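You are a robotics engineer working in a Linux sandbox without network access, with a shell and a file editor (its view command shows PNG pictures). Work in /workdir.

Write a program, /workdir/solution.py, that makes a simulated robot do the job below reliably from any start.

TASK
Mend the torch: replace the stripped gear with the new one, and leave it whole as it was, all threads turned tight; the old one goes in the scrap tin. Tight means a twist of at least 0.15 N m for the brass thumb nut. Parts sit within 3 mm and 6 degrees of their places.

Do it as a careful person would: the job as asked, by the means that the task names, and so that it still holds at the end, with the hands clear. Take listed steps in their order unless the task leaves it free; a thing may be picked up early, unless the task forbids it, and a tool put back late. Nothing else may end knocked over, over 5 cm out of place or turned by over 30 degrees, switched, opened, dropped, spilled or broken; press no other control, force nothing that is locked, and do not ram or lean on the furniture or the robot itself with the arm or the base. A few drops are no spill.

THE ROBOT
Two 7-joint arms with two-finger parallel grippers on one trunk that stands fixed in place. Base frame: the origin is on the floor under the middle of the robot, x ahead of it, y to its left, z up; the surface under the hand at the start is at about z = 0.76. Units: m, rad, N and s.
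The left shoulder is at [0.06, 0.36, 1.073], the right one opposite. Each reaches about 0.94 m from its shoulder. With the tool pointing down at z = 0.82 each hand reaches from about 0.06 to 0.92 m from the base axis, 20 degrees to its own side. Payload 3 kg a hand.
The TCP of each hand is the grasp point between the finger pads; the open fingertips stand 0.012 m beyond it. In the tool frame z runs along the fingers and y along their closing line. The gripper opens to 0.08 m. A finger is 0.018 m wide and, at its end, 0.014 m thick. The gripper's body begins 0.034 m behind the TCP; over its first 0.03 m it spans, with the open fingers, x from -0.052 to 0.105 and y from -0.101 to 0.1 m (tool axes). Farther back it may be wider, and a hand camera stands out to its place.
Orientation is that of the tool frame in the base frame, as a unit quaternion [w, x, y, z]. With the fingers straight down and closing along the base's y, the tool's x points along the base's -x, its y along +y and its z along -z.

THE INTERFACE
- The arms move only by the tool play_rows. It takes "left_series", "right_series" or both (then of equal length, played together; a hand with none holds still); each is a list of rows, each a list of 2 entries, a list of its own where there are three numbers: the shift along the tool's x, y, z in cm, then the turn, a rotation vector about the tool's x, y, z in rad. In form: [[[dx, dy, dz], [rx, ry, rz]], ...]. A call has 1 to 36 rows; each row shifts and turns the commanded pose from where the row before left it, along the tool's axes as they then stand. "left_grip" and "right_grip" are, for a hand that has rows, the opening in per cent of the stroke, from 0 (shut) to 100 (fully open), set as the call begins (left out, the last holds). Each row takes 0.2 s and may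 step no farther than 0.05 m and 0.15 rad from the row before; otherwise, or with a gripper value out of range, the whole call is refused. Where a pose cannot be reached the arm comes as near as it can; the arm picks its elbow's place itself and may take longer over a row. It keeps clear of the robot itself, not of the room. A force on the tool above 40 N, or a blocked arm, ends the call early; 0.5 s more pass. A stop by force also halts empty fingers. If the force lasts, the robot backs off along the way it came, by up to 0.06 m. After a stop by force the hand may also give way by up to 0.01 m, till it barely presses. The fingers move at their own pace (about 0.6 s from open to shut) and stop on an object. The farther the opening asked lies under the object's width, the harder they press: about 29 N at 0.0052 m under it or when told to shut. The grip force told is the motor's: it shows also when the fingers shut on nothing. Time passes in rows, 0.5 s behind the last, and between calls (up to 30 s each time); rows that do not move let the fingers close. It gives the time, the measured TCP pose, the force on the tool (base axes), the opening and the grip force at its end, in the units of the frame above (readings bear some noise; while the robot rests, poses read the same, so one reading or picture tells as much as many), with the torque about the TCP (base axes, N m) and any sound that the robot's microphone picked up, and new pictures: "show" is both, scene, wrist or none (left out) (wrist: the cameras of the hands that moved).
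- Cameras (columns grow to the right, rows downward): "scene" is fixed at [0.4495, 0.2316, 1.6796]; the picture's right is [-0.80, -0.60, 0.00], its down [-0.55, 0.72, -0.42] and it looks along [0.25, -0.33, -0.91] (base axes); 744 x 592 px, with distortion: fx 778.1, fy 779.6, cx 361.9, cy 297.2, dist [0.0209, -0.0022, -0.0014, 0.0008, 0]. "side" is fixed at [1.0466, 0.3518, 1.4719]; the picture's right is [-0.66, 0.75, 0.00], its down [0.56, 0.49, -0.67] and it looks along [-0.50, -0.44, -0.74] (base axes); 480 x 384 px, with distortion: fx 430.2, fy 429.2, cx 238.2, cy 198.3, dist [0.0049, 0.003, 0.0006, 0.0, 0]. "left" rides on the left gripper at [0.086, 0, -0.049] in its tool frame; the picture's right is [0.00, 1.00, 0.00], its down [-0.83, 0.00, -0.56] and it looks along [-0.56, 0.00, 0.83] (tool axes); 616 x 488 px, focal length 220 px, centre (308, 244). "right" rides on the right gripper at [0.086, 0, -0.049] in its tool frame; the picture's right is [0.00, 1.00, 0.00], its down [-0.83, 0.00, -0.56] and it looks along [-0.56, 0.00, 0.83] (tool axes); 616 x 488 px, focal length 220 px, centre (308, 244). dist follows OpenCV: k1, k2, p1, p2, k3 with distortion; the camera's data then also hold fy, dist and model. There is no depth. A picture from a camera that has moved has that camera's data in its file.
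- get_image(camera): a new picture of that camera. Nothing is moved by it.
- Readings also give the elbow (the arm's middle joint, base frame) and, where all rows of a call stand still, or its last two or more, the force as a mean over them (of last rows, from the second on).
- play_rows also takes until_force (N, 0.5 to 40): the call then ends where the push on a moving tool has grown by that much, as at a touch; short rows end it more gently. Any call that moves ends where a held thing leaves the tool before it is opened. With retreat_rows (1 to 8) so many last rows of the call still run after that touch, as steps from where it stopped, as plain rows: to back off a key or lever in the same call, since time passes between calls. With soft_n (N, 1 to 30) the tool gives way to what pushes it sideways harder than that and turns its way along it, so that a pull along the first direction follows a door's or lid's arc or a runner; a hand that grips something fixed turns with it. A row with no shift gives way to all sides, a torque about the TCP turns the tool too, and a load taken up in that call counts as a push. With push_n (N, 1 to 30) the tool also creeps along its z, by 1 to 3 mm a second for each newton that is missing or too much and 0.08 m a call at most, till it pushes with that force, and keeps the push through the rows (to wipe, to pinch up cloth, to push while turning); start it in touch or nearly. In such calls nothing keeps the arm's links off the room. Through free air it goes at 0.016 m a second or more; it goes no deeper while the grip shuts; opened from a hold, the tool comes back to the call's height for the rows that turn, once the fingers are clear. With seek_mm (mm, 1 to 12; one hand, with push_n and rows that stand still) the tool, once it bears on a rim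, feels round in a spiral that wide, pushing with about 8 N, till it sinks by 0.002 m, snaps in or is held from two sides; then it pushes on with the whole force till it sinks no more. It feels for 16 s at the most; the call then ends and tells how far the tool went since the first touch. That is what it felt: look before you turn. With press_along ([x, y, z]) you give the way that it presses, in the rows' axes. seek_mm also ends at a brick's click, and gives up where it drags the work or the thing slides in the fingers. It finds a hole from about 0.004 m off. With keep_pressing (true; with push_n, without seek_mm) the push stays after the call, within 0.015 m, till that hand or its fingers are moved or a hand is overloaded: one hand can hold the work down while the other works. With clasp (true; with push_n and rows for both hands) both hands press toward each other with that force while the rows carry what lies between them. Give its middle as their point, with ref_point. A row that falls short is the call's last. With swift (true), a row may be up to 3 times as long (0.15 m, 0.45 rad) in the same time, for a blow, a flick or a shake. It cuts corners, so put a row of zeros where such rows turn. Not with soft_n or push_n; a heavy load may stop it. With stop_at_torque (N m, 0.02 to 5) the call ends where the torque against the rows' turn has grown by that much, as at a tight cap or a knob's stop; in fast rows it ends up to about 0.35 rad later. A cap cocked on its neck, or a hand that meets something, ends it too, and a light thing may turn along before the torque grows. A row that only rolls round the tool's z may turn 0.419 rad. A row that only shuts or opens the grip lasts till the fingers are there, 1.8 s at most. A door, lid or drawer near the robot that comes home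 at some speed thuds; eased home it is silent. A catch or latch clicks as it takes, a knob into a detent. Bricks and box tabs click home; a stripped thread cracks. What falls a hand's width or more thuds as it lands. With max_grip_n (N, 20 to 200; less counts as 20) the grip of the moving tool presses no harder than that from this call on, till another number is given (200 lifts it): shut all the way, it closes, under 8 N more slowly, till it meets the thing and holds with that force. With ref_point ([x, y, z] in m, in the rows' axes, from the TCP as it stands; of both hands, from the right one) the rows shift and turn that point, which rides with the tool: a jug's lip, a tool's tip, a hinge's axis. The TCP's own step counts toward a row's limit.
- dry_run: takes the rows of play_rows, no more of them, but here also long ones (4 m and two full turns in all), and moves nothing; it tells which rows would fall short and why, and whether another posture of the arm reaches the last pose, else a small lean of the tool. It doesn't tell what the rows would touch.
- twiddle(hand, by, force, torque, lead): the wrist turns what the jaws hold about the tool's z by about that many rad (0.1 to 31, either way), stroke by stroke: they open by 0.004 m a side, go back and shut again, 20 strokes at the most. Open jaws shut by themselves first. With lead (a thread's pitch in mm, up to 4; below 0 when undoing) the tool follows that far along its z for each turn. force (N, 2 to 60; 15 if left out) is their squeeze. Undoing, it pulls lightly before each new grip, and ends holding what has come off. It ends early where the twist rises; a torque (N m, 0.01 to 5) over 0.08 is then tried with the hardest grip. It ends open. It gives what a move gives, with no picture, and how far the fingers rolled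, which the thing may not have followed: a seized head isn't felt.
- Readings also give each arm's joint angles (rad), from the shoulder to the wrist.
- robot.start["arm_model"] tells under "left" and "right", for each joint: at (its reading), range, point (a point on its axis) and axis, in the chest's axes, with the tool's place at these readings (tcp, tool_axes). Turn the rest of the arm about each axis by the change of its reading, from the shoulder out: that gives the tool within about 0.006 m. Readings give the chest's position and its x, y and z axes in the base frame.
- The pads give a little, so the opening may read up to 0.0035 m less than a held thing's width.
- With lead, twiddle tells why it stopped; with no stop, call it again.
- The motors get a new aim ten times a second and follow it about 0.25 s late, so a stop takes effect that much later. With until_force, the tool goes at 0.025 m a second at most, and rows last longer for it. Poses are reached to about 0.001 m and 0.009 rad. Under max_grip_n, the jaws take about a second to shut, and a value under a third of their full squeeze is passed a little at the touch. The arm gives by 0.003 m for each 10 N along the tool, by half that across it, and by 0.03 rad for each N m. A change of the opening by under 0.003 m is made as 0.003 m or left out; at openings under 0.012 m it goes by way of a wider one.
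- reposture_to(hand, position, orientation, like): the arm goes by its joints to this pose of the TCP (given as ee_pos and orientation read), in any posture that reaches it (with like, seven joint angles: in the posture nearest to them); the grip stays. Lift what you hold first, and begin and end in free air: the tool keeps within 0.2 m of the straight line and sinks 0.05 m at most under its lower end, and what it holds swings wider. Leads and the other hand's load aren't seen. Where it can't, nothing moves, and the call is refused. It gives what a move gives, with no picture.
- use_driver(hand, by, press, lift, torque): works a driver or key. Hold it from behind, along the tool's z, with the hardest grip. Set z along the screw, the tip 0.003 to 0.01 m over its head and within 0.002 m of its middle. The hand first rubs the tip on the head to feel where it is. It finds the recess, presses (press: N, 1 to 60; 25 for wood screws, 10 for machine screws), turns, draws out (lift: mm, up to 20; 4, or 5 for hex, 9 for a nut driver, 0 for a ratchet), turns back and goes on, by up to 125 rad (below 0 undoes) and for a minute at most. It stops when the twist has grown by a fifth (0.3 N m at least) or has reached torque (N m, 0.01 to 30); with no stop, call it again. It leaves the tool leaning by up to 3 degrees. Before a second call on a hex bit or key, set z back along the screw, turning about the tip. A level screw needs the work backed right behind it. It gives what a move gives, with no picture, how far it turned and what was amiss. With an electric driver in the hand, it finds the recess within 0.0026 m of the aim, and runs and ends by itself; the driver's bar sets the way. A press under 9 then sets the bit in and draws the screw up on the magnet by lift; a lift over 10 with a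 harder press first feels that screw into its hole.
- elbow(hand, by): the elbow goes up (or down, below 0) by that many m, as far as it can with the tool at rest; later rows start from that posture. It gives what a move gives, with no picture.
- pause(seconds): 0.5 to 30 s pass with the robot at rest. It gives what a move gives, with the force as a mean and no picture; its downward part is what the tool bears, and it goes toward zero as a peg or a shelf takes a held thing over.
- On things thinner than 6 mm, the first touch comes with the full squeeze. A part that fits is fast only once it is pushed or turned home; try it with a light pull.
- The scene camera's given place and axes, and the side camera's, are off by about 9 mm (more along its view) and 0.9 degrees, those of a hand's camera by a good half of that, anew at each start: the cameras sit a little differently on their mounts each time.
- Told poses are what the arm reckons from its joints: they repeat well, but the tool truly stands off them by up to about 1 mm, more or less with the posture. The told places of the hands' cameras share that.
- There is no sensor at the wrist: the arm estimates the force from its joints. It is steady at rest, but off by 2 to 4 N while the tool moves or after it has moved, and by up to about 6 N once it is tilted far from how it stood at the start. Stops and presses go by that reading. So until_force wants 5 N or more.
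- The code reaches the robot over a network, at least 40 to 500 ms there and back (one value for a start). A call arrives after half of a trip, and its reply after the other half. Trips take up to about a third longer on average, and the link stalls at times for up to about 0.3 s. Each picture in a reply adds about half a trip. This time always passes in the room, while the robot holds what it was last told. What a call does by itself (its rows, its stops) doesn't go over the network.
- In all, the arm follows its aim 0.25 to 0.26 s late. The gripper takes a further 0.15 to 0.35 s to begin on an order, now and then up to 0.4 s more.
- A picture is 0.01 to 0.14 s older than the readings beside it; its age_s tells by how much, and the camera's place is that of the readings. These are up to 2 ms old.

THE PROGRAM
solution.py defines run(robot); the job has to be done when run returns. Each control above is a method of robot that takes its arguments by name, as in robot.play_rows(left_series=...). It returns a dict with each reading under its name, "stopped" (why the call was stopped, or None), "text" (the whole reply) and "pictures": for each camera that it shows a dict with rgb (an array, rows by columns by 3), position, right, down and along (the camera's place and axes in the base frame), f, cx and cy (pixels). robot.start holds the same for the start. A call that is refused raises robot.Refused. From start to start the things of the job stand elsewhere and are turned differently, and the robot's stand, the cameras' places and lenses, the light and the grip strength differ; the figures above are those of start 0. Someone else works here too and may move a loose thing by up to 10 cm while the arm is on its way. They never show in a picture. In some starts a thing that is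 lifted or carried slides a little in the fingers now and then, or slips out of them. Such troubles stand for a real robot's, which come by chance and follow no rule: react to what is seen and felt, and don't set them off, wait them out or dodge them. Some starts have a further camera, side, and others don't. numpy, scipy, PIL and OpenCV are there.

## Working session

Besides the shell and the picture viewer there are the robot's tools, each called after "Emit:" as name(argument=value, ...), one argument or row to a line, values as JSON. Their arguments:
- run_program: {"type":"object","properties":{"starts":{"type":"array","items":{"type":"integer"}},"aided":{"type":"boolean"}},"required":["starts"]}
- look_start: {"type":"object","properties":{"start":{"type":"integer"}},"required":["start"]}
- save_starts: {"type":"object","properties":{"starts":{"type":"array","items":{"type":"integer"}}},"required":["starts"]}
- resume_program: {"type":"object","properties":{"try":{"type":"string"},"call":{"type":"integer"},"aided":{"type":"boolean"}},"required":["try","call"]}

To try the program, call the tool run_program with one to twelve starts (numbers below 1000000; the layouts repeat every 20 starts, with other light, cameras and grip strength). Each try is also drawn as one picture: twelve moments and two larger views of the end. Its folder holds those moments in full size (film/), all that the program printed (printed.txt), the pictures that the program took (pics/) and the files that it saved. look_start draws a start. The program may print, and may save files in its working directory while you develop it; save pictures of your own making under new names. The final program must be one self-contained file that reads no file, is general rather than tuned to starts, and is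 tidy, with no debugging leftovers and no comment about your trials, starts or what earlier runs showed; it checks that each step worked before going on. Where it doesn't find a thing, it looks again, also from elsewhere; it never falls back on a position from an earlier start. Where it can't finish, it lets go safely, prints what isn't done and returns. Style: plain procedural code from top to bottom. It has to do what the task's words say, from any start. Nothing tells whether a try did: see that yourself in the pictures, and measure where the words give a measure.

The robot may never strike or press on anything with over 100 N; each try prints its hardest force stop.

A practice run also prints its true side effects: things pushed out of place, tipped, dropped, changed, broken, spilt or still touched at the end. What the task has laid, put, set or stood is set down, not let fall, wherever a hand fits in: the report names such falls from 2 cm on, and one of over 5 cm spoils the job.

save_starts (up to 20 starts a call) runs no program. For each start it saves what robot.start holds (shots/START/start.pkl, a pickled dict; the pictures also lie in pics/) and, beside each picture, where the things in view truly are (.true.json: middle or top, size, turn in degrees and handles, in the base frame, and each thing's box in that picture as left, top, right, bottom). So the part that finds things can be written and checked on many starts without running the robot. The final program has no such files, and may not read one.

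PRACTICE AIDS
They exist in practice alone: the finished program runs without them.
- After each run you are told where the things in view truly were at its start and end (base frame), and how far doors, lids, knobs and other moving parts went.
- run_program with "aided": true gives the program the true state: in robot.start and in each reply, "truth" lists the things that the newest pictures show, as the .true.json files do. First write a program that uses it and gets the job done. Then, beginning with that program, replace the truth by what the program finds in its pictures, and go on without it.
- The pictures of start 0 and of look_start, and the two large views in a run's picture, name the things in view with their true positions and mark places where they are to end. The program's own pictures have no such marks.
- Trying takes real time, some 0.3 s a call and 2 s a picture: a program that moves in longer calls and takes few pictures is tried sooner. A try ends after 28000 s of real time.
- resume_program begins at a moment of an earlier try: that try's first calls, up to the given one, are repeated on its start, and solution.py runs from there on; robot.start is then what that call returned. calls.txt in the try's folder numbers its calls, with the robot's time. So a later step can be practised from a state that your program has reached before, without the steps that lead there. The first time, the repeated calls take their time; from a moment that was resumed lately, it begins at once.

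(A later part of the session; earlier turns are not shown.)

View /workdir/v/m_scene0.png

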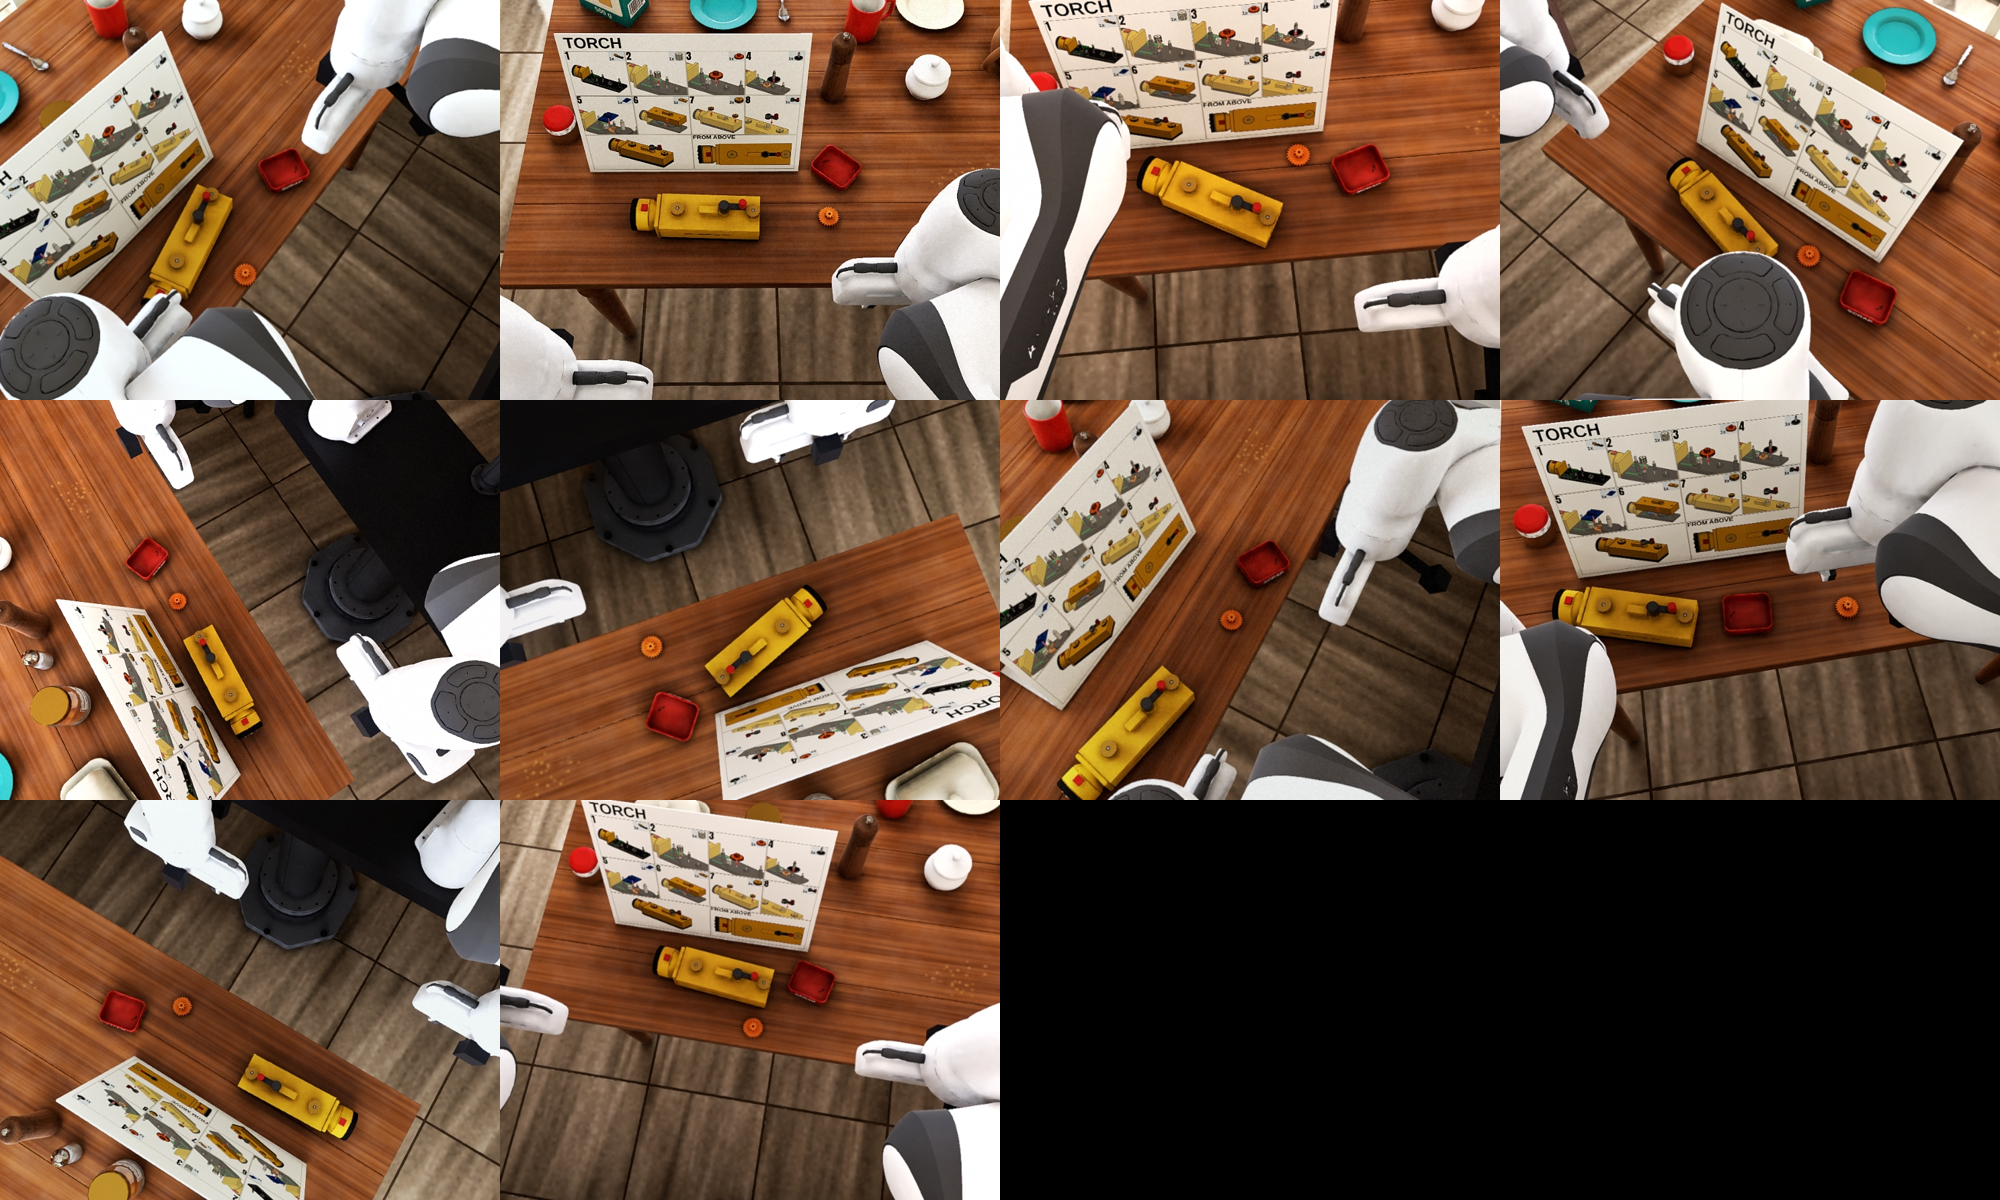

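View /workdir/v/m_scene10.png

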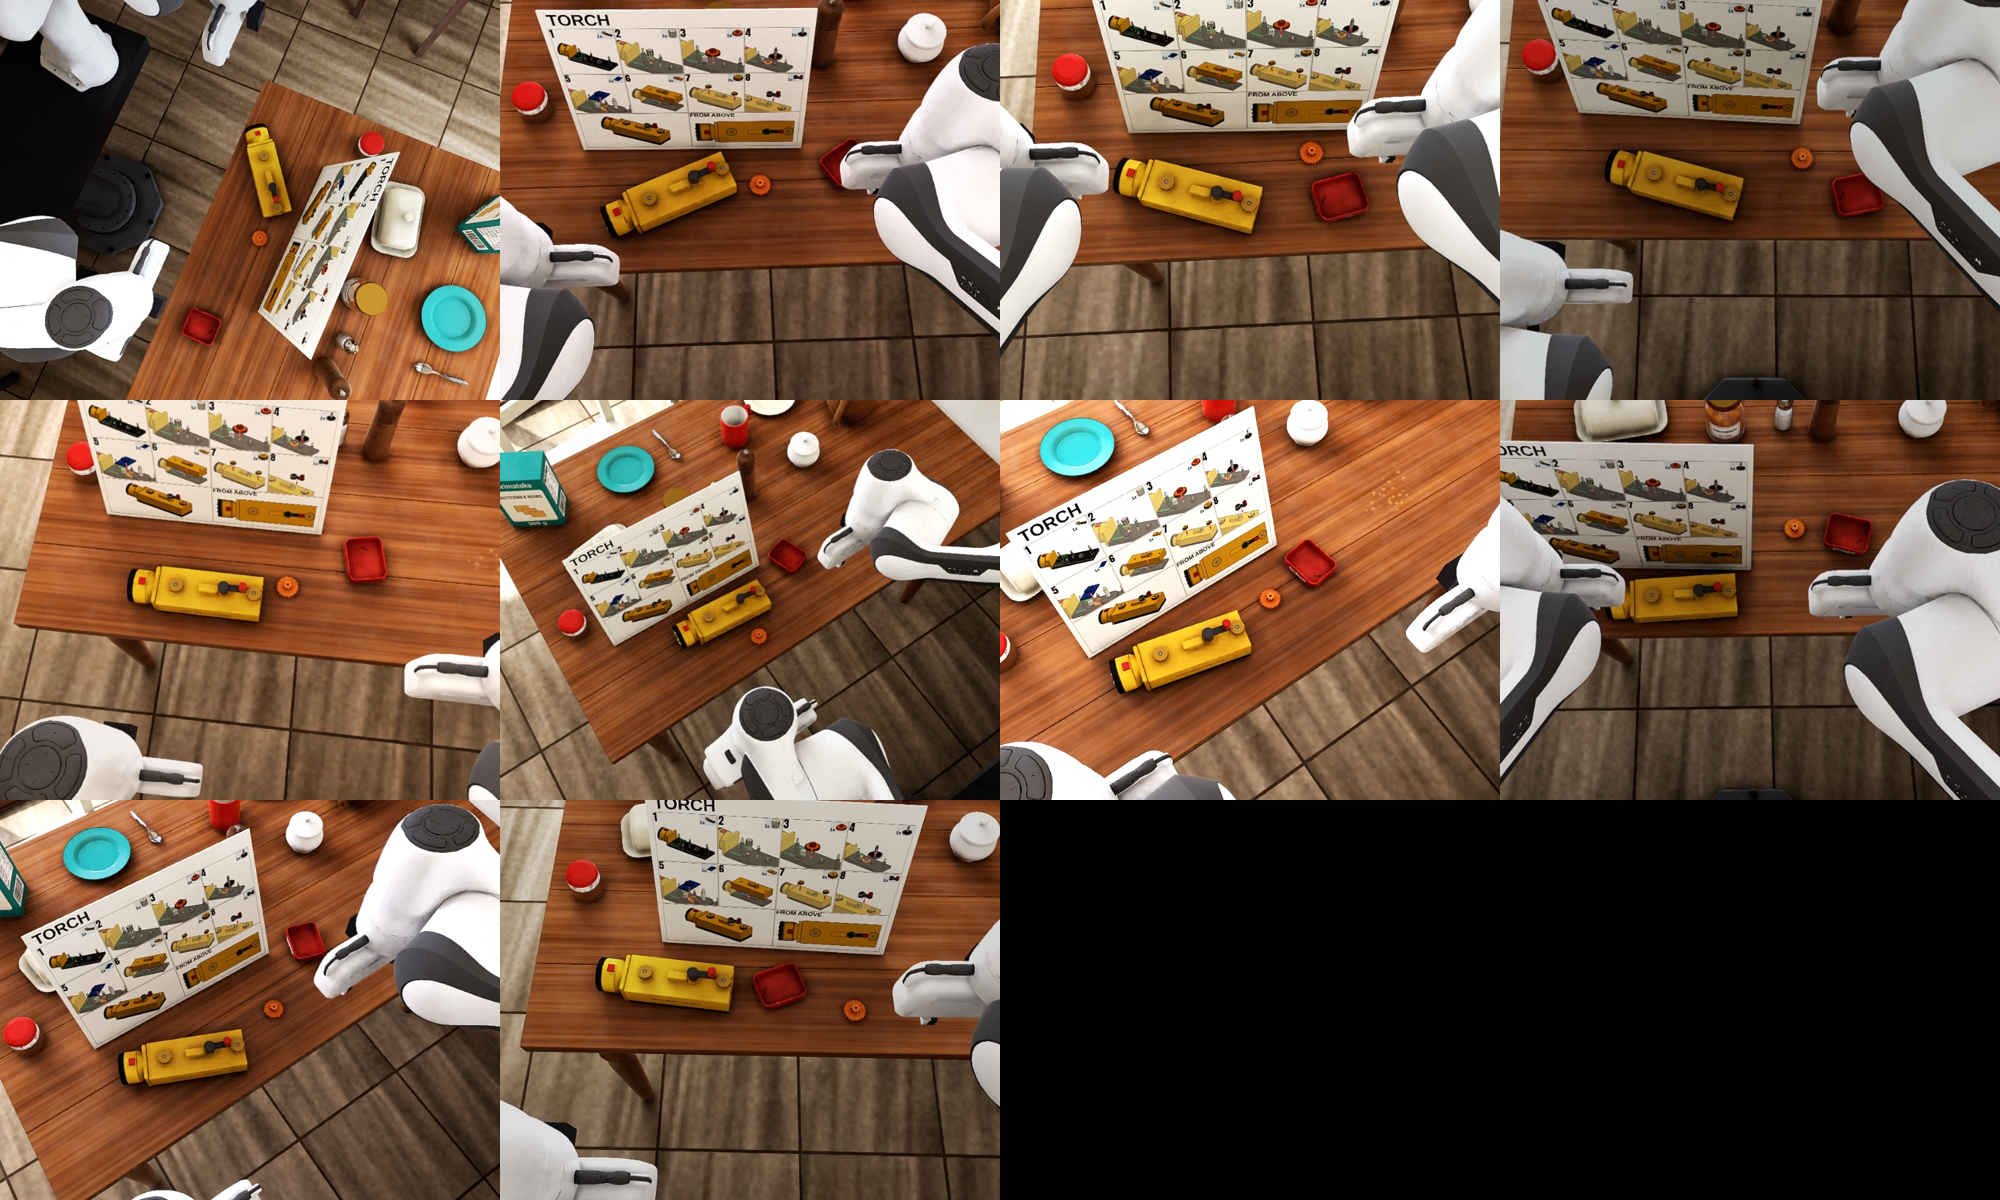

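View /workdir/v/a.png

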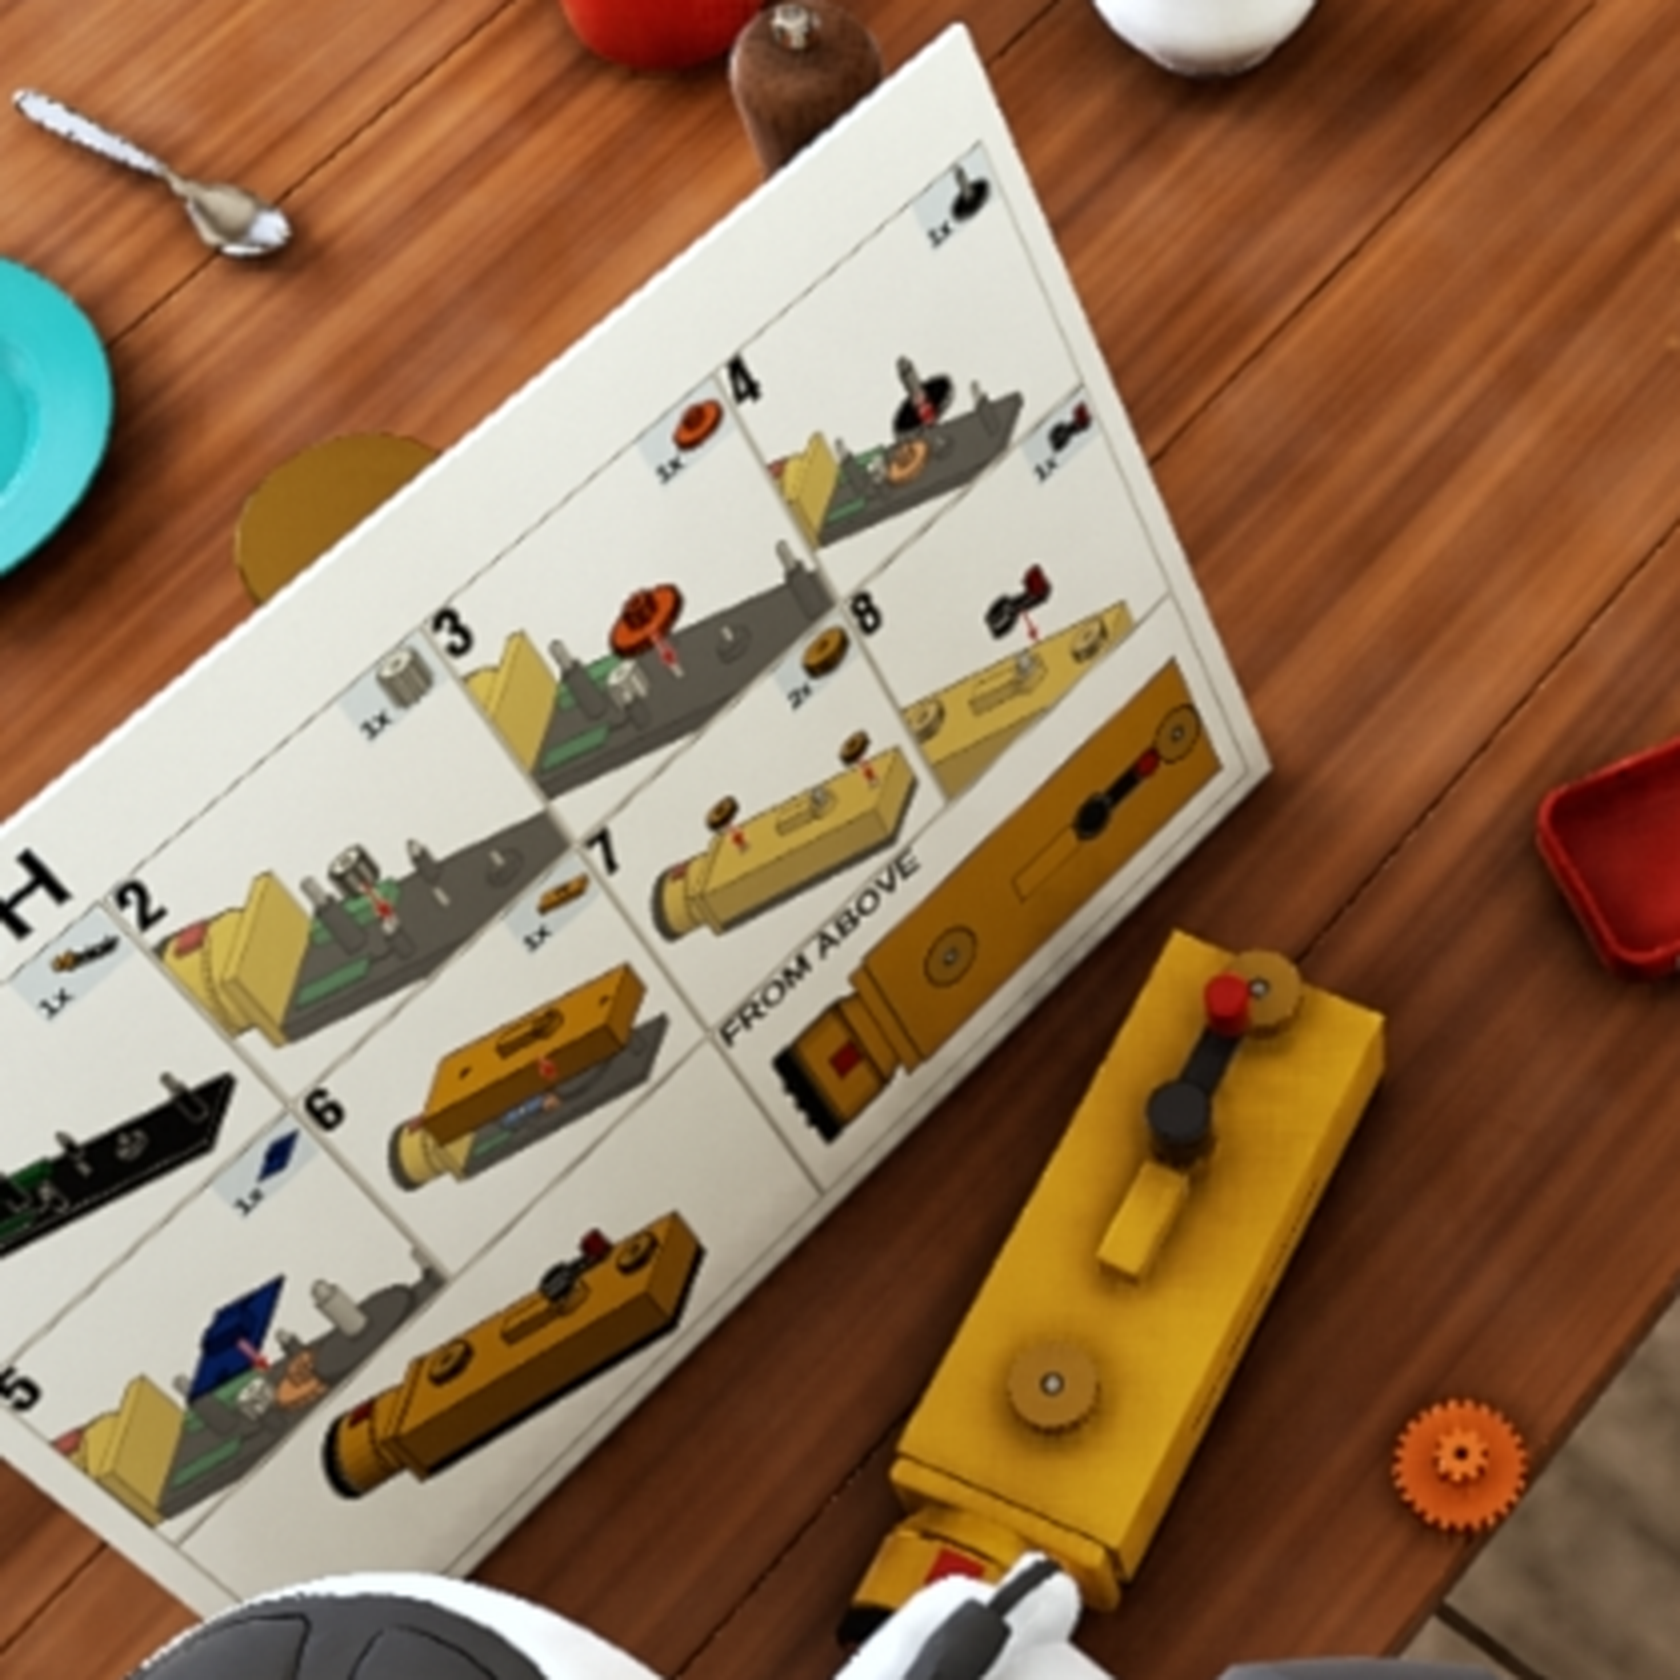

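```bash
cd /workdir; python3 -c "
from PIL import Image
im=Image.open('shots/11/pics/000_scene.png'); im.crop((50,0,480,230)).resize((1935,1035),Image.LANCZOS).save('v/a.png')
"; ls shots/*/pics/000_side.png | wc -l; python3 -c "import cv2,scipy,numpy;print(cv2.__version__,scipy.__version__,numpy.__version__)"; python3 -c "import matplotlib"; df -h /workdir
```

```text
20
4.12.0 1.16.1 2.3.5
Filesystem      Size  Used Avail Use% Mounted on
/dev/vda        252G  1.5G   80G   2% /Traceback (most recent call last):
  File "<string>", line 1, in <module>
    import matplotlib
ModuleNotFoundError: No module named 'matplotlib'
```

View /workdir/v/a.png

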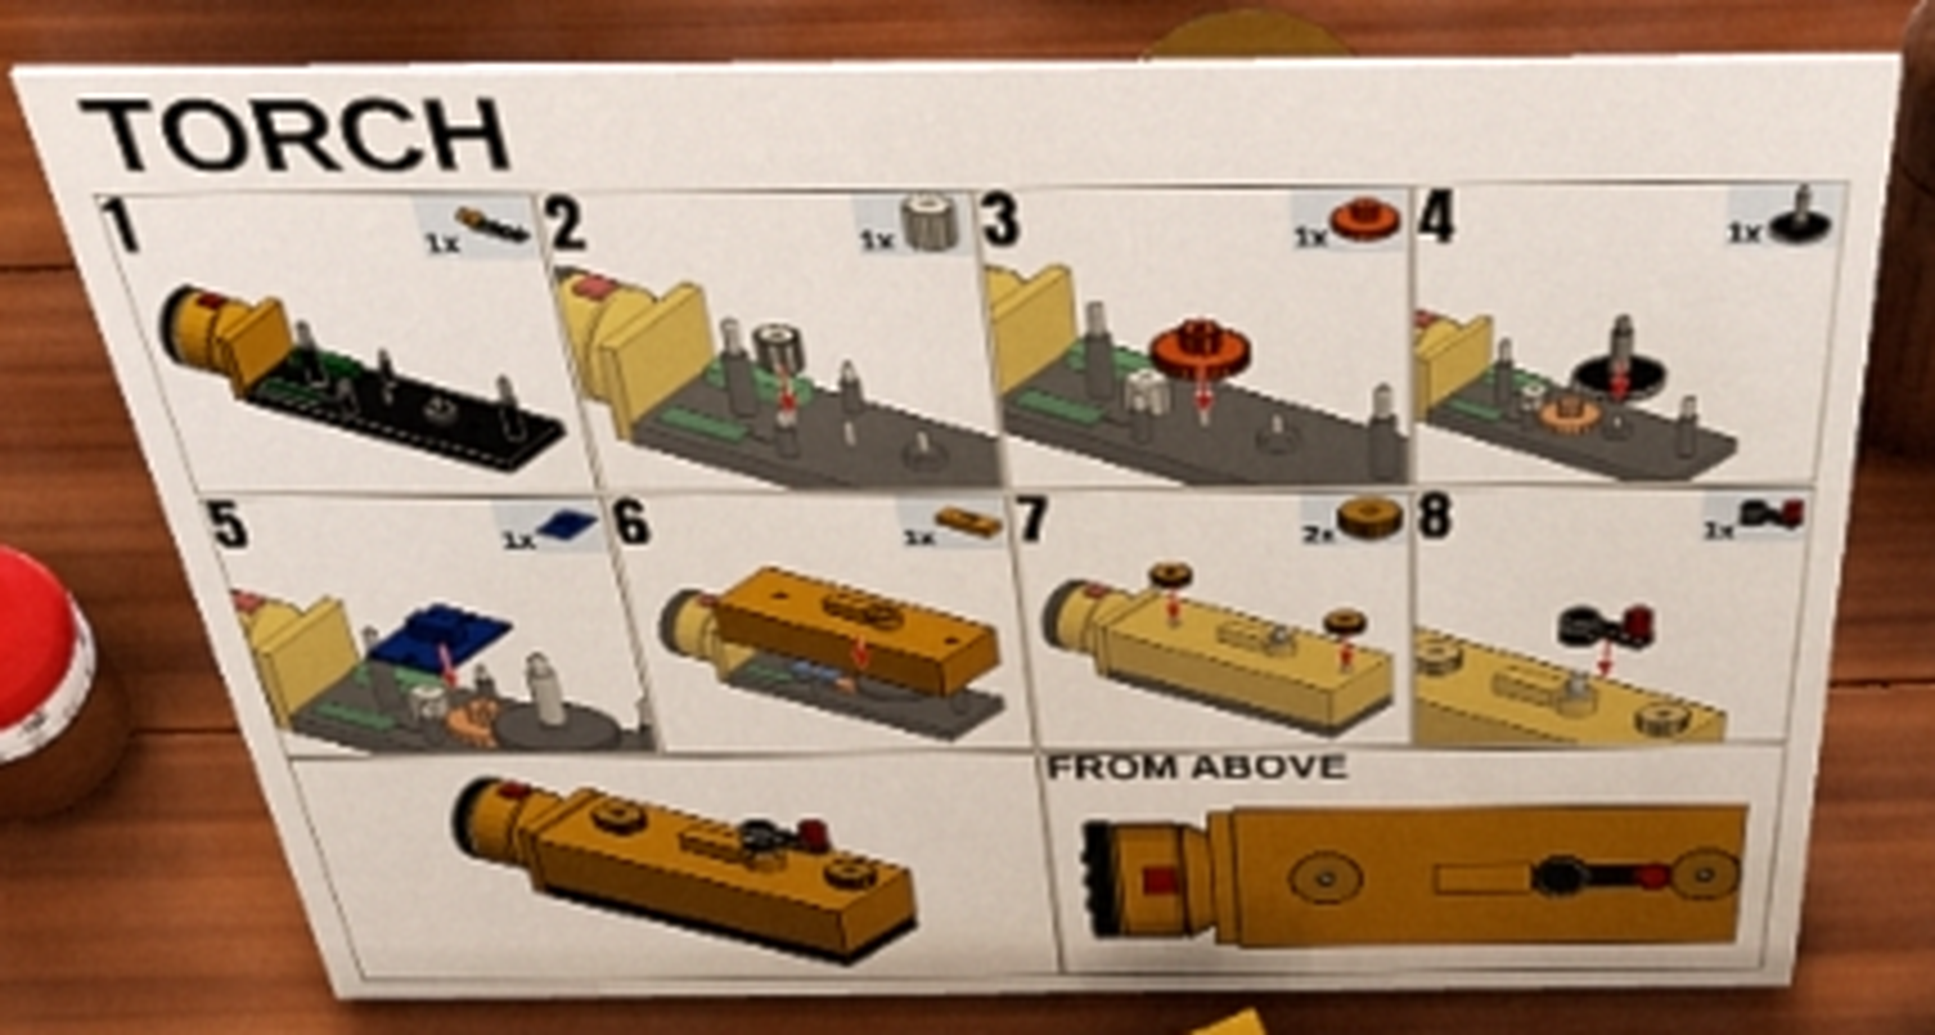

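```bash
cd /workdir; cat > tools.py <<'E'
import numpy as np, cv2, json, pickle, glob, os
from PIL import Image
def start(i): return pickle.load(open(f'/workdir/shots/{i}/start.pkl','rb'))
def truth(i):
    d={}
    for f in glob.glob(f'/workdir/shots/{i}/pics/*.true.json'):
        for o in json.load(open(f))['things']:
            n=o['name']
            if n in d and n=='brass thumb nut' and d[n]['centre']!=o['centre']: n+='2'
            d[n]=o
    return d
def loadpic(path):
    c=json.load(open(path[:-4]+'.json'))
    for k in ('position','right','down','along','dist'):
        if k in c: c[k]=np.array(c[k],float)
    c['rgb']=np.array(Image.open(path).convert('RGB'))
    return c
def proj(c,P):
    P=np.asarray(P,float)-c['position']
    z=P@c['along']; x=P@c['right']/z; y=P@c['down']/z
    if 'dist' in c:
        k1,k2,p1,p2,k3=c['dist']; r=x*x+y*y; g=1+k1*r+k2*r*r+k3*r**3
        x,y=x*g+2*p1*x*y+p2*(r+2*x*x), y*g+p1*(r+2*y*y)+2*p2*x*y
    return np.stack([c['cx']+c['f']*x,c['cy']+c.get('fy',c['f'])*y],-1)
def ray(c,uv):
    uv=np.asarray(uv,float)
    x=(uv[...,0]-c['cx'])/c['f']; y=(uv[...,1]-c['cy'])/c.get('fy',c['f'])
    if 'dist' in c:
        k1,k2,p1,p2,k3=c['dist']; x0,y0=x,y
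        for _ in range(5):
            r=x*x+y*y; g=1+k1*r+k2*r*r+k3*r**3
            x,y=(x0-2*p1*x*y-p2*(r+2*x*x))/g,(y0-p1*(r+2*y*y)-2*p2*x*y)/g
    return x[...,None]*c['right']+y[...,None]*c['down']+c['along']
def onz(c,uv,z):
    d=ray(c,uv); return c['position']+d*((z-c['position'][2])/d[...,2])[...,None]
def ortho(c,o,ex,ey,nx,ny):
    gx,gy=np.meshgrid(np.arange(nx),np.arange(ny))
    P=np.asarray(o)+gx[...,None]*np.asarray(ex)+gy[...,None]*np.asarray(ey)
    uv=proj(c,P).astype(np.float32)
    return cv2.remap(c['rgb'],uv[...,0],uv[...,1],cv2.INTER_CUBIC)
def tile(ims,cols,path,w=None):
    if w: ims=[cv2.resize(i,(w,int(i.shape[0]*w/i.shape[1])),interpolation=cv2.INTER_AREA if i.shape[1]>w else cv2.INTER_CUBIC) for i in ims]
    H=max(i.shape[0] for i in ims); W=max(i.shape[1] for i in ims)
    rows=(len(ims)+cols-1)//cols
    o=np.zeros((rows*H,cols*W,3),np.uint8)
    for k,i in enumerate(ims):
        if i.ndim==2: i=np.dstack([i]*3)
        o[k//cols*H:k//cols*H+i.shape[0],k%cols*W:k%cols*W+i.shape[1]]=i
    Image.fromarray(o).save(path)
def label(im,t,xy=(3,14),col=(255,255,255),s=0.5):
    im=np.ascontiguousarray(im); cv2.putText(im,str(t),xy,0,s,col,1,cv2.LINE_AA); return im
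E
python3 -c "
from tools import *
c=start(11)['pictures']['scene']
f=lambda x,y:(50+x/4.5,y/4.5)
for p,z in (((12,70),1.05),((1900,55),1.05),((338,998),.76),((1790,988),.76)): print(onz(c,f(*p),z))
print(truth(11)['leaflet'])
ims=[]
for i in range(20):
    s=start(i); c=s['pictures']['scene']
    im=ortho(c,[1.1,0.6,.76],[0,-.0025,0],[-.0025,0,0],440,260)
    ims.append(label(im,i)); print(i,s['left_ee_pos'],s['right_ee_pos'],s['left_orientation'],s['right_orientation'],s['chest position'],s['chest axes'][0],c['position'],c['rgb'].shape,round(c['f']),s['pictures']['right']['f'],s['pictures']['right']['rgb'].shape,'dist' in s['pictures']['right'])
tile(ims,4,'v/a.png')
"
```

```text
[0.85991246 0.31890085 1.05      ]
[ 0.8490605 -0.0891856  1.05     ]
[0.77189452 0.32507272 0.76      ]
[ 0.75956764 -0.08853951  0.76      ]
{'name': 'leaflet', 'centre': [0.841, 0.111, 0.905], 'size': [0.42, 0.136, 0.29], 'yaw': -91.0, 'tilt': 0, 'foot_top_z': [0.76, 1.05], 'box': [77, 307, 335, 429]}
0 [0.5829, 0.26, 1.0566] [0.5738, -0.1793, 1.0964] [0.0, 0.0, 1.0, 0.0] [0.0, -0.001, 1.0, 0.0] [0.0002, 0.0001, 1.073] [1.0, 0.0004, 0.0] [0.4495 0.2316 1.6796] (592, 744, 3) 778 220.4 (488, 616, 3) False
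1 [0.4552, 0.2444, 1.1106] [0.5757, -0.1562, 1.0475] [0.001, 0.0, 1.0, -0.001] [0.0, 0.0, 1.0, 0.0] [-0.0, -0.0001, 1.0731] [1.0, 0.0004, 0.0] [0.3908 0.0607 1.7176] (592, 744, 3) 804 220.4 (488, 616, 3) False
2 [0.5853, 0.3465, 1.1183] [0.4067, -0.0589, 1.0869] [0.0, 0.0, 1.0, 0.0] [0.0, 0.0, 1.0, 0.0] [0.0002, -0.0001, 1.073] [1.0, 0.0, 0.0] [0.3508 0.155  1.6757] (592, 744, 3) 804 220.4 (488, 616, 3) False
3 [0.5484, 0.3963, 1.009] [0.4067, -0.0588, 1.109] [0.0, 0.0, 1.0, 0.0] [0.0, 0.0, 1.0, 0.0] [-0.0001, 0.0001, 1.073] [1.0, 0.0, 0.0] [ 0.3461 -0.1144  1.6838] (592, 744, 3) 804 220.4 (488, 616, 3) False
4 [0.4965, 0.2528, 1.0768] [0.5659, -0.2874, 1.0758] [0.0, 0.0, 1.0, 0.0] [0.0, 0.0, 1.0, 0.0] [0.0, -0.0002, 1.0729] [1.0, 0.0, 0.0] [0.6731 0.1441 1.7234] (592, 744, 3) 637 220.4 (488, 616, 3) False
5 [0.4224, 0.3026, 1.033] [0.5502, -0.15, 1.07] [0.001, -0.001, 1.0, 0.0] [0.0, 0.0, 1.0, 0.0] [-0.0, 0.0001, 1.0728] [1.0, 0.0, 0.0] [0.7058 0.1179 1.727 ] (592, 744, 3) 753 220.4 (488, 616, 3) False
6 [0.5198, 0.3553, 1.0143] [0.4823, -0.053, 1.028] [0.0, 0.0, 1.0, 0.0] [-0.001, 0.002, 1.0, -0.001] [-0.0002, -0.0002, 1.0731] [1.0, 0.0004, 0.0] [0.4577 0.3564 1.6707] (592, 744, 3) 804 220.4 (488, 616, 3) False
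7 [0.4648, 0.3918, 1.0579] [0.5426, -0.0197, 1.0796] [0.0, -0.001, 1.0, -0.001] [0.0, 0.0, 1.0, 0.0] [0.0, 0.0, 1.0731] [1.0, 0.0004, 0.0] [0.2604 0.1802 1.648 ] (592, 744, 3) 804 220.4 (488, 616, 3) False
8 [0.4991, 0.4617, 1.0376] [0.4835, -0.0466, 1.0102] [-0.001, 0.0, 1.0, 0.0] [0.0, 0.0, 1.0, 0.0] [0.0002, -0.0001, 1.073] [1.0, 0.0004, 0.0] [0.7459 0.208  1.7604] (592, 744, 3) 704 220.4 (488, 616, 3) False
9 [0.5739, 0.3751, 1.1026] [0.5906, -0.1858, 1.0685] [0.0, 0.0, 1.0, 0.0] [0.001, -0.001, 1.0, -0.001] [0.0001, -0.0002, 1.0731] [1.0, 0.0004, 0.0] [0.4843 0.0406 1.7081] (592, 744, 3) 696 220.4 (488, 616, 3) False
10 [0.4957, 0.4106, 1.0927] [0.5309, -0.1116, 1.0308] [-0.001, -0.001, 1.0, -0.001] [0.001, 0.001, 1.0, 0.0] [0.0, 0.0001, 1.073] [1.0, 0.0, 0.0] [0.6824 0.0187 1.7496] (592, 744, 3) 552 220.4 (488, 616, 3) False
11 [0.4735, 0.2759, 1.0244] [0.5902, -0.2083, 1.0204] [0.0, 0.0, 1.0, 0.0] [0.0, 0.0, 1.0, 0.0] [0.0001, -0.0, 1.0732] [1.0, 0.0, 0.0] [0.3381 0.0377 1.707 ] (592, 744, 3) 804 220.4 (488, 616, 3) False
12 [0.6262, 0.2819, 1.036] [0.6427, -0.1834, 1.0714] [0.0, 0.0, 1.0, 0.0] [0.0, -0.001, 1.0, 0.0] [0.0001, 0.0001, 1.0731] [1.0, 0.0004, 0.0] [0.4244 0.0365 1.6662] (592, 744, 3) 804 220.4 (488, 616, 3) False
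13 [0.4325, 0.2806, 1.0241] [0.6636, -0.1456, 1.075] [0.0, 0.0, 1.0, 0.0] [0.001, -0.001, 1.0, 0.0] [0.0, -0.0, 1.0731] [1.0, 0.0, 0.0] [0.3952 0.0524 1.7161] (592, 744, 3) 804 220.4 (488, 616, 3) False
14 [0.4615, 0.2878, 1.0124] [0.5912, -0.1272, 1.0814] [-0.001, -0.001, 1.0, 0.0] [0.0, -0.001, 1.0, 0.0] [-0.0002, -0.0001, 1.073] [1.0, 0.0004, 0.0] [0.4718 0.1338 1.7321] (592, 744, 3) 804 220.4 (488, 616, 3) False
15 [0.4453, 0.2853, 1.0619] [0.6769, -0.1213, 1.0122] [-0.001, 0.0, 1.0, 0.0] [0.001, 0.001, 1.0, 0.001] [-0.0001, 0.0002, 1.0731] [1.0, 0.0, 0.0] [0.3401 0.3996 2.0215] (592, 744, 3) 804 220.4 (488, 616, 3) False
16 [0.5645, 0.3553, 1.0389] [0.5324, -0.1672, 1.0188] [-0.001, 0.0, 1.0, 0.0] [0.0, 0.0, 1.0, 0.0] [-0.0001, -0.0002, 1.0731] [1.0, 0.0004, 0.0] [0.4456 0.248  1.6832] (592, 744, 3) 804 220.4 (488, 616, 3) False
17 [0.5246, 0.2719, 1.0411] [0.4971, -0.1621, 1.0881] [0.0, 0.0, 1.0, 0.0] [0.0, -0.001, 1.0, 0.0] [-0.0, -0.0, 1.0729] [1.0, 0.0004, 0.0] [0.3195 0.0216 1.7555] (592, 744, 3) 804 220.4 (488, 616, 3) False
18 [0.4682, 0.2247, 1.035] [0.6278, -0.1899, 1.0682] [0.0, 0.0, 1.0, -0.001] [0.0, 0.0, 1.0, 0.0] [0.0001, -0.0001, 1.073] [1.0, 0.0, 0.0] [0.445  0.1689 1.711 ] (592, 744, 3) 739 220.4 (488, 616, 3) False
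19 [0.4376, 0.3341, 1.0754] [0.6367, -0.1149, 1.0775] [-0.001, 0.0, 1.0, 0.001] [0.0, 0.0, 1.0, 0.0] [-0.0002, -0.0001, 1.0731] [1.0, 0.0, 0.0] [0.4079 0.1488 1.6627] (592, 744, 3) 804 220.4 (488, 616, 3) False
```

View /workdir/v/a.png

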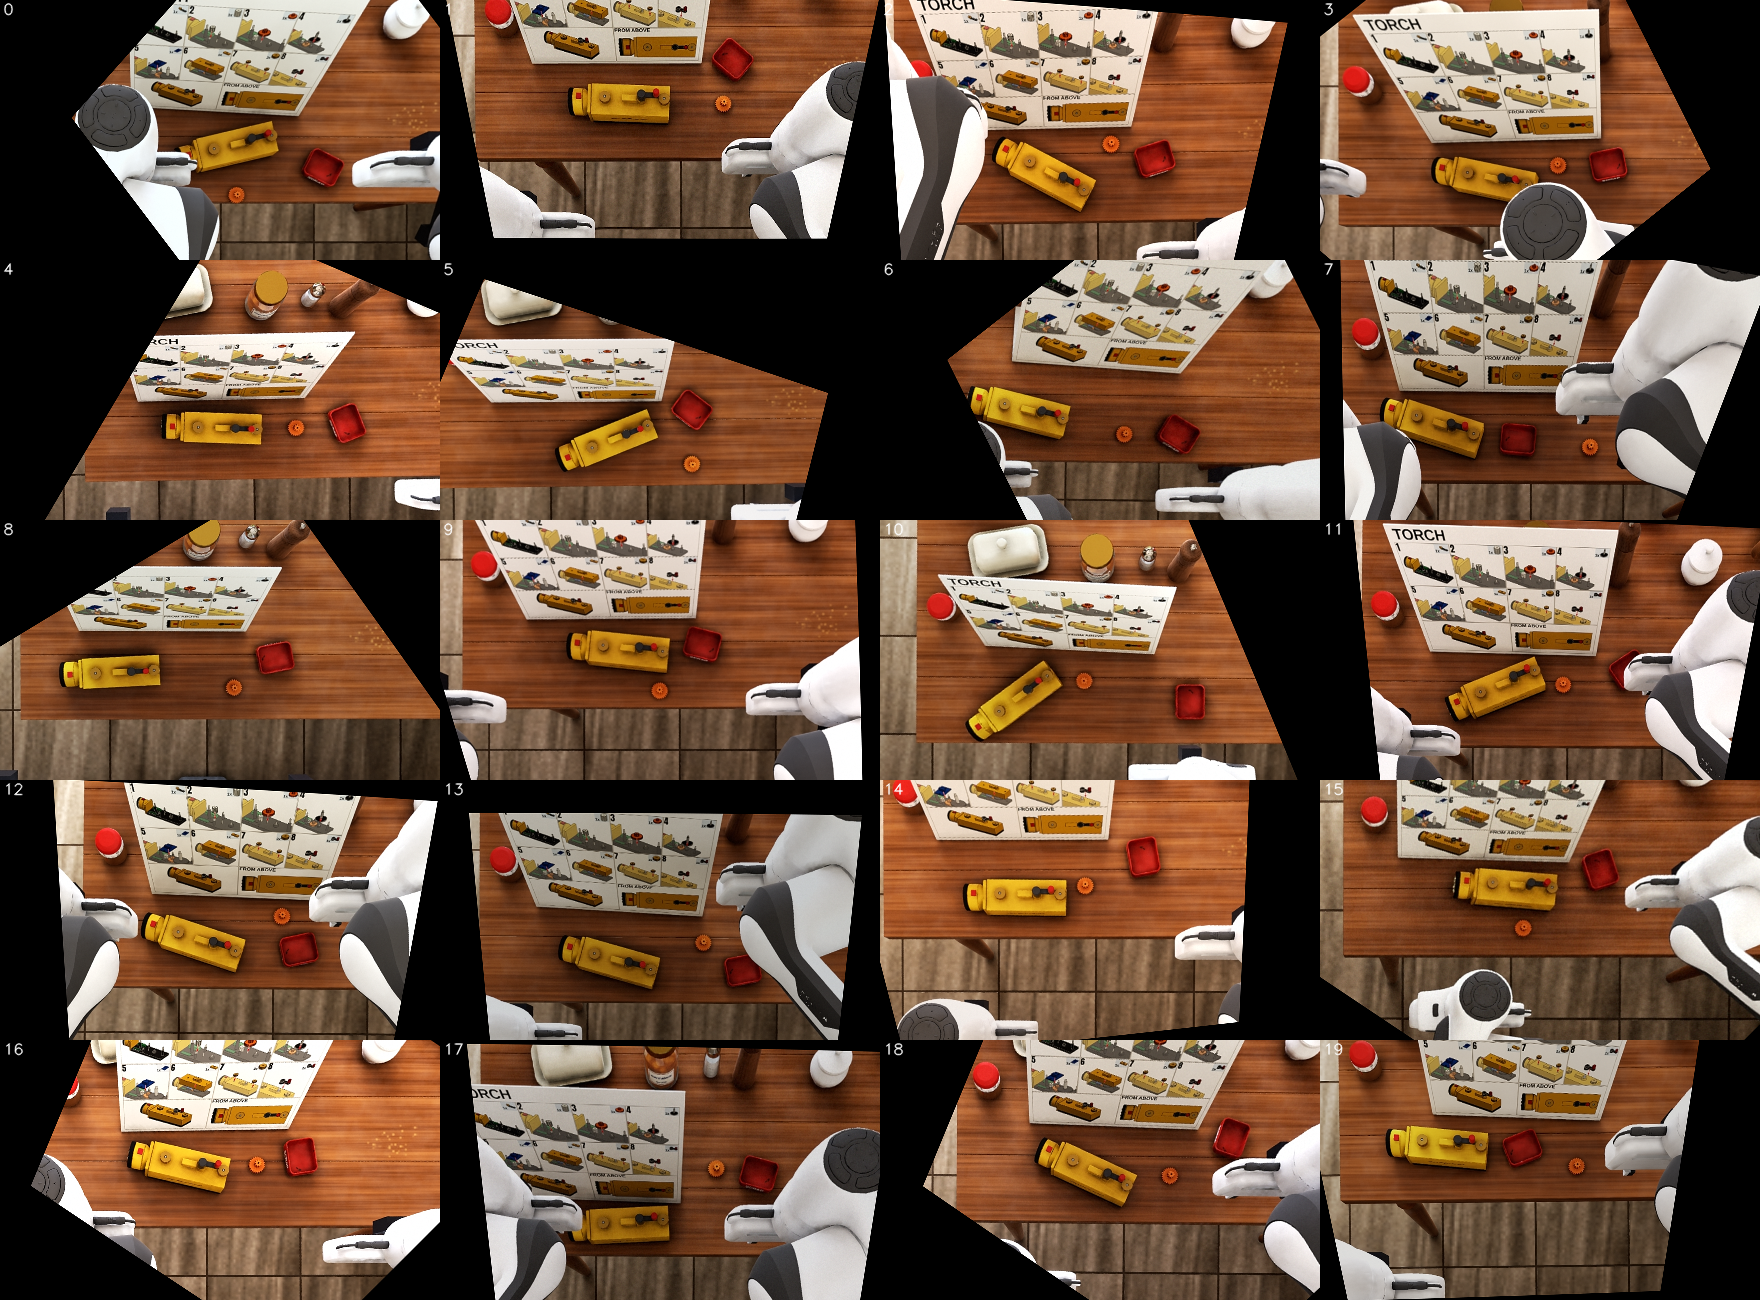

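```bash
cd /workdir; cat > xlib.py <<'E'
import numpy as np, pickle, cv2
from scipy.spatial.transform import Rotation as Rot
np.set_printoptions(precision=4,suppress=True,linewidth=200)
S={}
def init(robot):
    S['robot']=robot; S['r']=robot.start; S['n']=0; S['truth']={}
    note(robot.start,'start',quiet=True)
def note(r,tag,h=None,quiet=False):
    S['r']=r
    for o in r.get('truth') or []:
        S['truth'].setdefault(o['name'],[])
    tr=r.get('truth')
    if tr:
        for n in {o['name'] for o in tr}: S['truth'][n]=[o for o in tr if o['name']==n]
    if h and not quiet:
        p,R=pose(h)
        extra=[l for l in r['text'].split('\n') if not l.startswith(('clock','left_','right_','chest'))]
        print(f"[{r['clock']:.1f}] {tag} {h} p={p} yaw={np.degrees(np.arctan2(-R[1,0],-R[0,0])):.1f} z={R[:,2][:2]} F={r[h+'_ft_force']} T={r[h+'_ft_torque']} w={r[h+'_grip_width']} g={r[h+'_grasp_force']} stop={r['stopped']} {extra}")
    return r
def pose(h):
    r=S['r']; q=r[h+'_orientation']
    return np.array(r[h+'_ee_pos']),Rot.from_quat([q[1],q[2],q[3],q[0]]).as_matrix()
def down(yaw,tilt=0,tdir=0):
    R=Rot.from_euler('z',yaw).as_matrix()@np.diag([-1.,1,-1])
    ax=np.array([np.sin(tdir),-np.cos(tdir),0])
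    return Rot.from_rotvec(ax*tilt).as_matrix()@R
def rows(p0,R0,way,step,astep):
    out=[]
    for p1,R1 in way:
        rv=Rot.from_matrix(R0.T@R1).as_rotvec()
        n=max(1,int(np.ceil(max(np.linalg.norm(p1-p0)/step,np.linalg.norm(rv)/astep))))
        for k in range(n):
            Rk=R0@Rot.from_rotvec(rv*k/n).as_matrix()
            out.append([(Rk.T@(p1-p0)/n*100).tolist(),(rv/n).tolist()])
        p0,R0=p1,R1
    return out
def go(h,p,R=None,step=.03,astep=.12,grip=None,tag='go',tail=0,**kw):
    p0,R0=pose(h)
    R=R0 if R is None else R
    rs=rows(p0,R0,[(np.array(p,float),R)],step,astep)+[[[0,0,0],[0,0,0]]]*tail
    if grip is not None: kw[h+'_grip']=grip/.0008
    while rs:
        r=S['robot'].play_rows(**{h+'_series':rs[:36]},**kw); rs=rs[36:]
        note(r,tag,h)
        if r['stopped']: break
    return r
def up(h,dz,**kw): return go(h,pose(h)[0]+[0,0,dz],**kw)
def grip(h,w,n=1,**kw):
    return note(S['robot'].play_rows(**{h+'_series':[[[0,0,0],[0,0,0]]]*n,h+'_grip':w/.0008},**kw),'grip',h)
def pic(cam,name):
    r=S['robot'].get_image(camera=cam); note(r,'pic',quiet=True)
    c=dict(r['pictures'][cam]); c['pose']={h:pose(h) for h in ('left','right')}; c['truth']=r.get('truth'); c['w']={h:r[h+'_grip_width'] for h in ('left','right')}
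    pickle.dump(c,open(f'{name}.pkl','wb')); return c
def show_truth(*skip):
    for o in S['r'].get('truth') or []:
        if o['name'] not in ('leaflet','scrap','dial'): print('   ',{k:v for k,v in o.items() if k!='box'})
def frame(c,yaw):
    a=np.radians(yaw); ex=np.array([np.cos(a),np.sin(a),0]); ey=np.array([-np.sin(a),np.cos(a),0])
    return lambda x,y,z: np.array([c[0],c[1],0])+x*ex+y*ey+[0,0,z]
E
cat > e.py <<'E'
def run(robot):
    init(robot); h='left'
    c=S['truth']['torch cover'][0]; T=frame(c['centre'],c['yaw']); a=np.radians(c['yaw'])
    go(h,T(0,0,.93),down(a+np.pi/2)); r=robot.get_image(camera='left'); print(r.keys(), r['text']); pic(h,'a0')
    go(h,T(0.03,0.03,.88),down(a+np.pi/2)); pic(h,'a1')
    go(h,T(0.03,0.03,.88),down(a+np.pi/2))
    go(h,T(0.03,0.03,.88),down(a+np.pi/2))
    go(h,T(0.0265,0,.90),down(a+np.pi),grip=.04); pic(h,'a2')
    go(h,T(0.0265,0,.86),down(a+np.pi)); pic(h,'a3')
    go(h,T(0.0265,0,.839),down(a+np.pi),step=.005,until_force=6); pic(h,'a4')
    grip(h,0,max_grip_n=40); pic(h,'a5')
    for k in range(6): up(h,.003,step=.001,tail=2)
    pic(h,'a6'); pic('side','a7'); show_truth()
    up(h,.03,step=.005,tail=2); pic(h,'a8'); pic('side','a9'); show_truth()
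E
cat xlib.py e.py > solution.py
```

```text
(no output)
```

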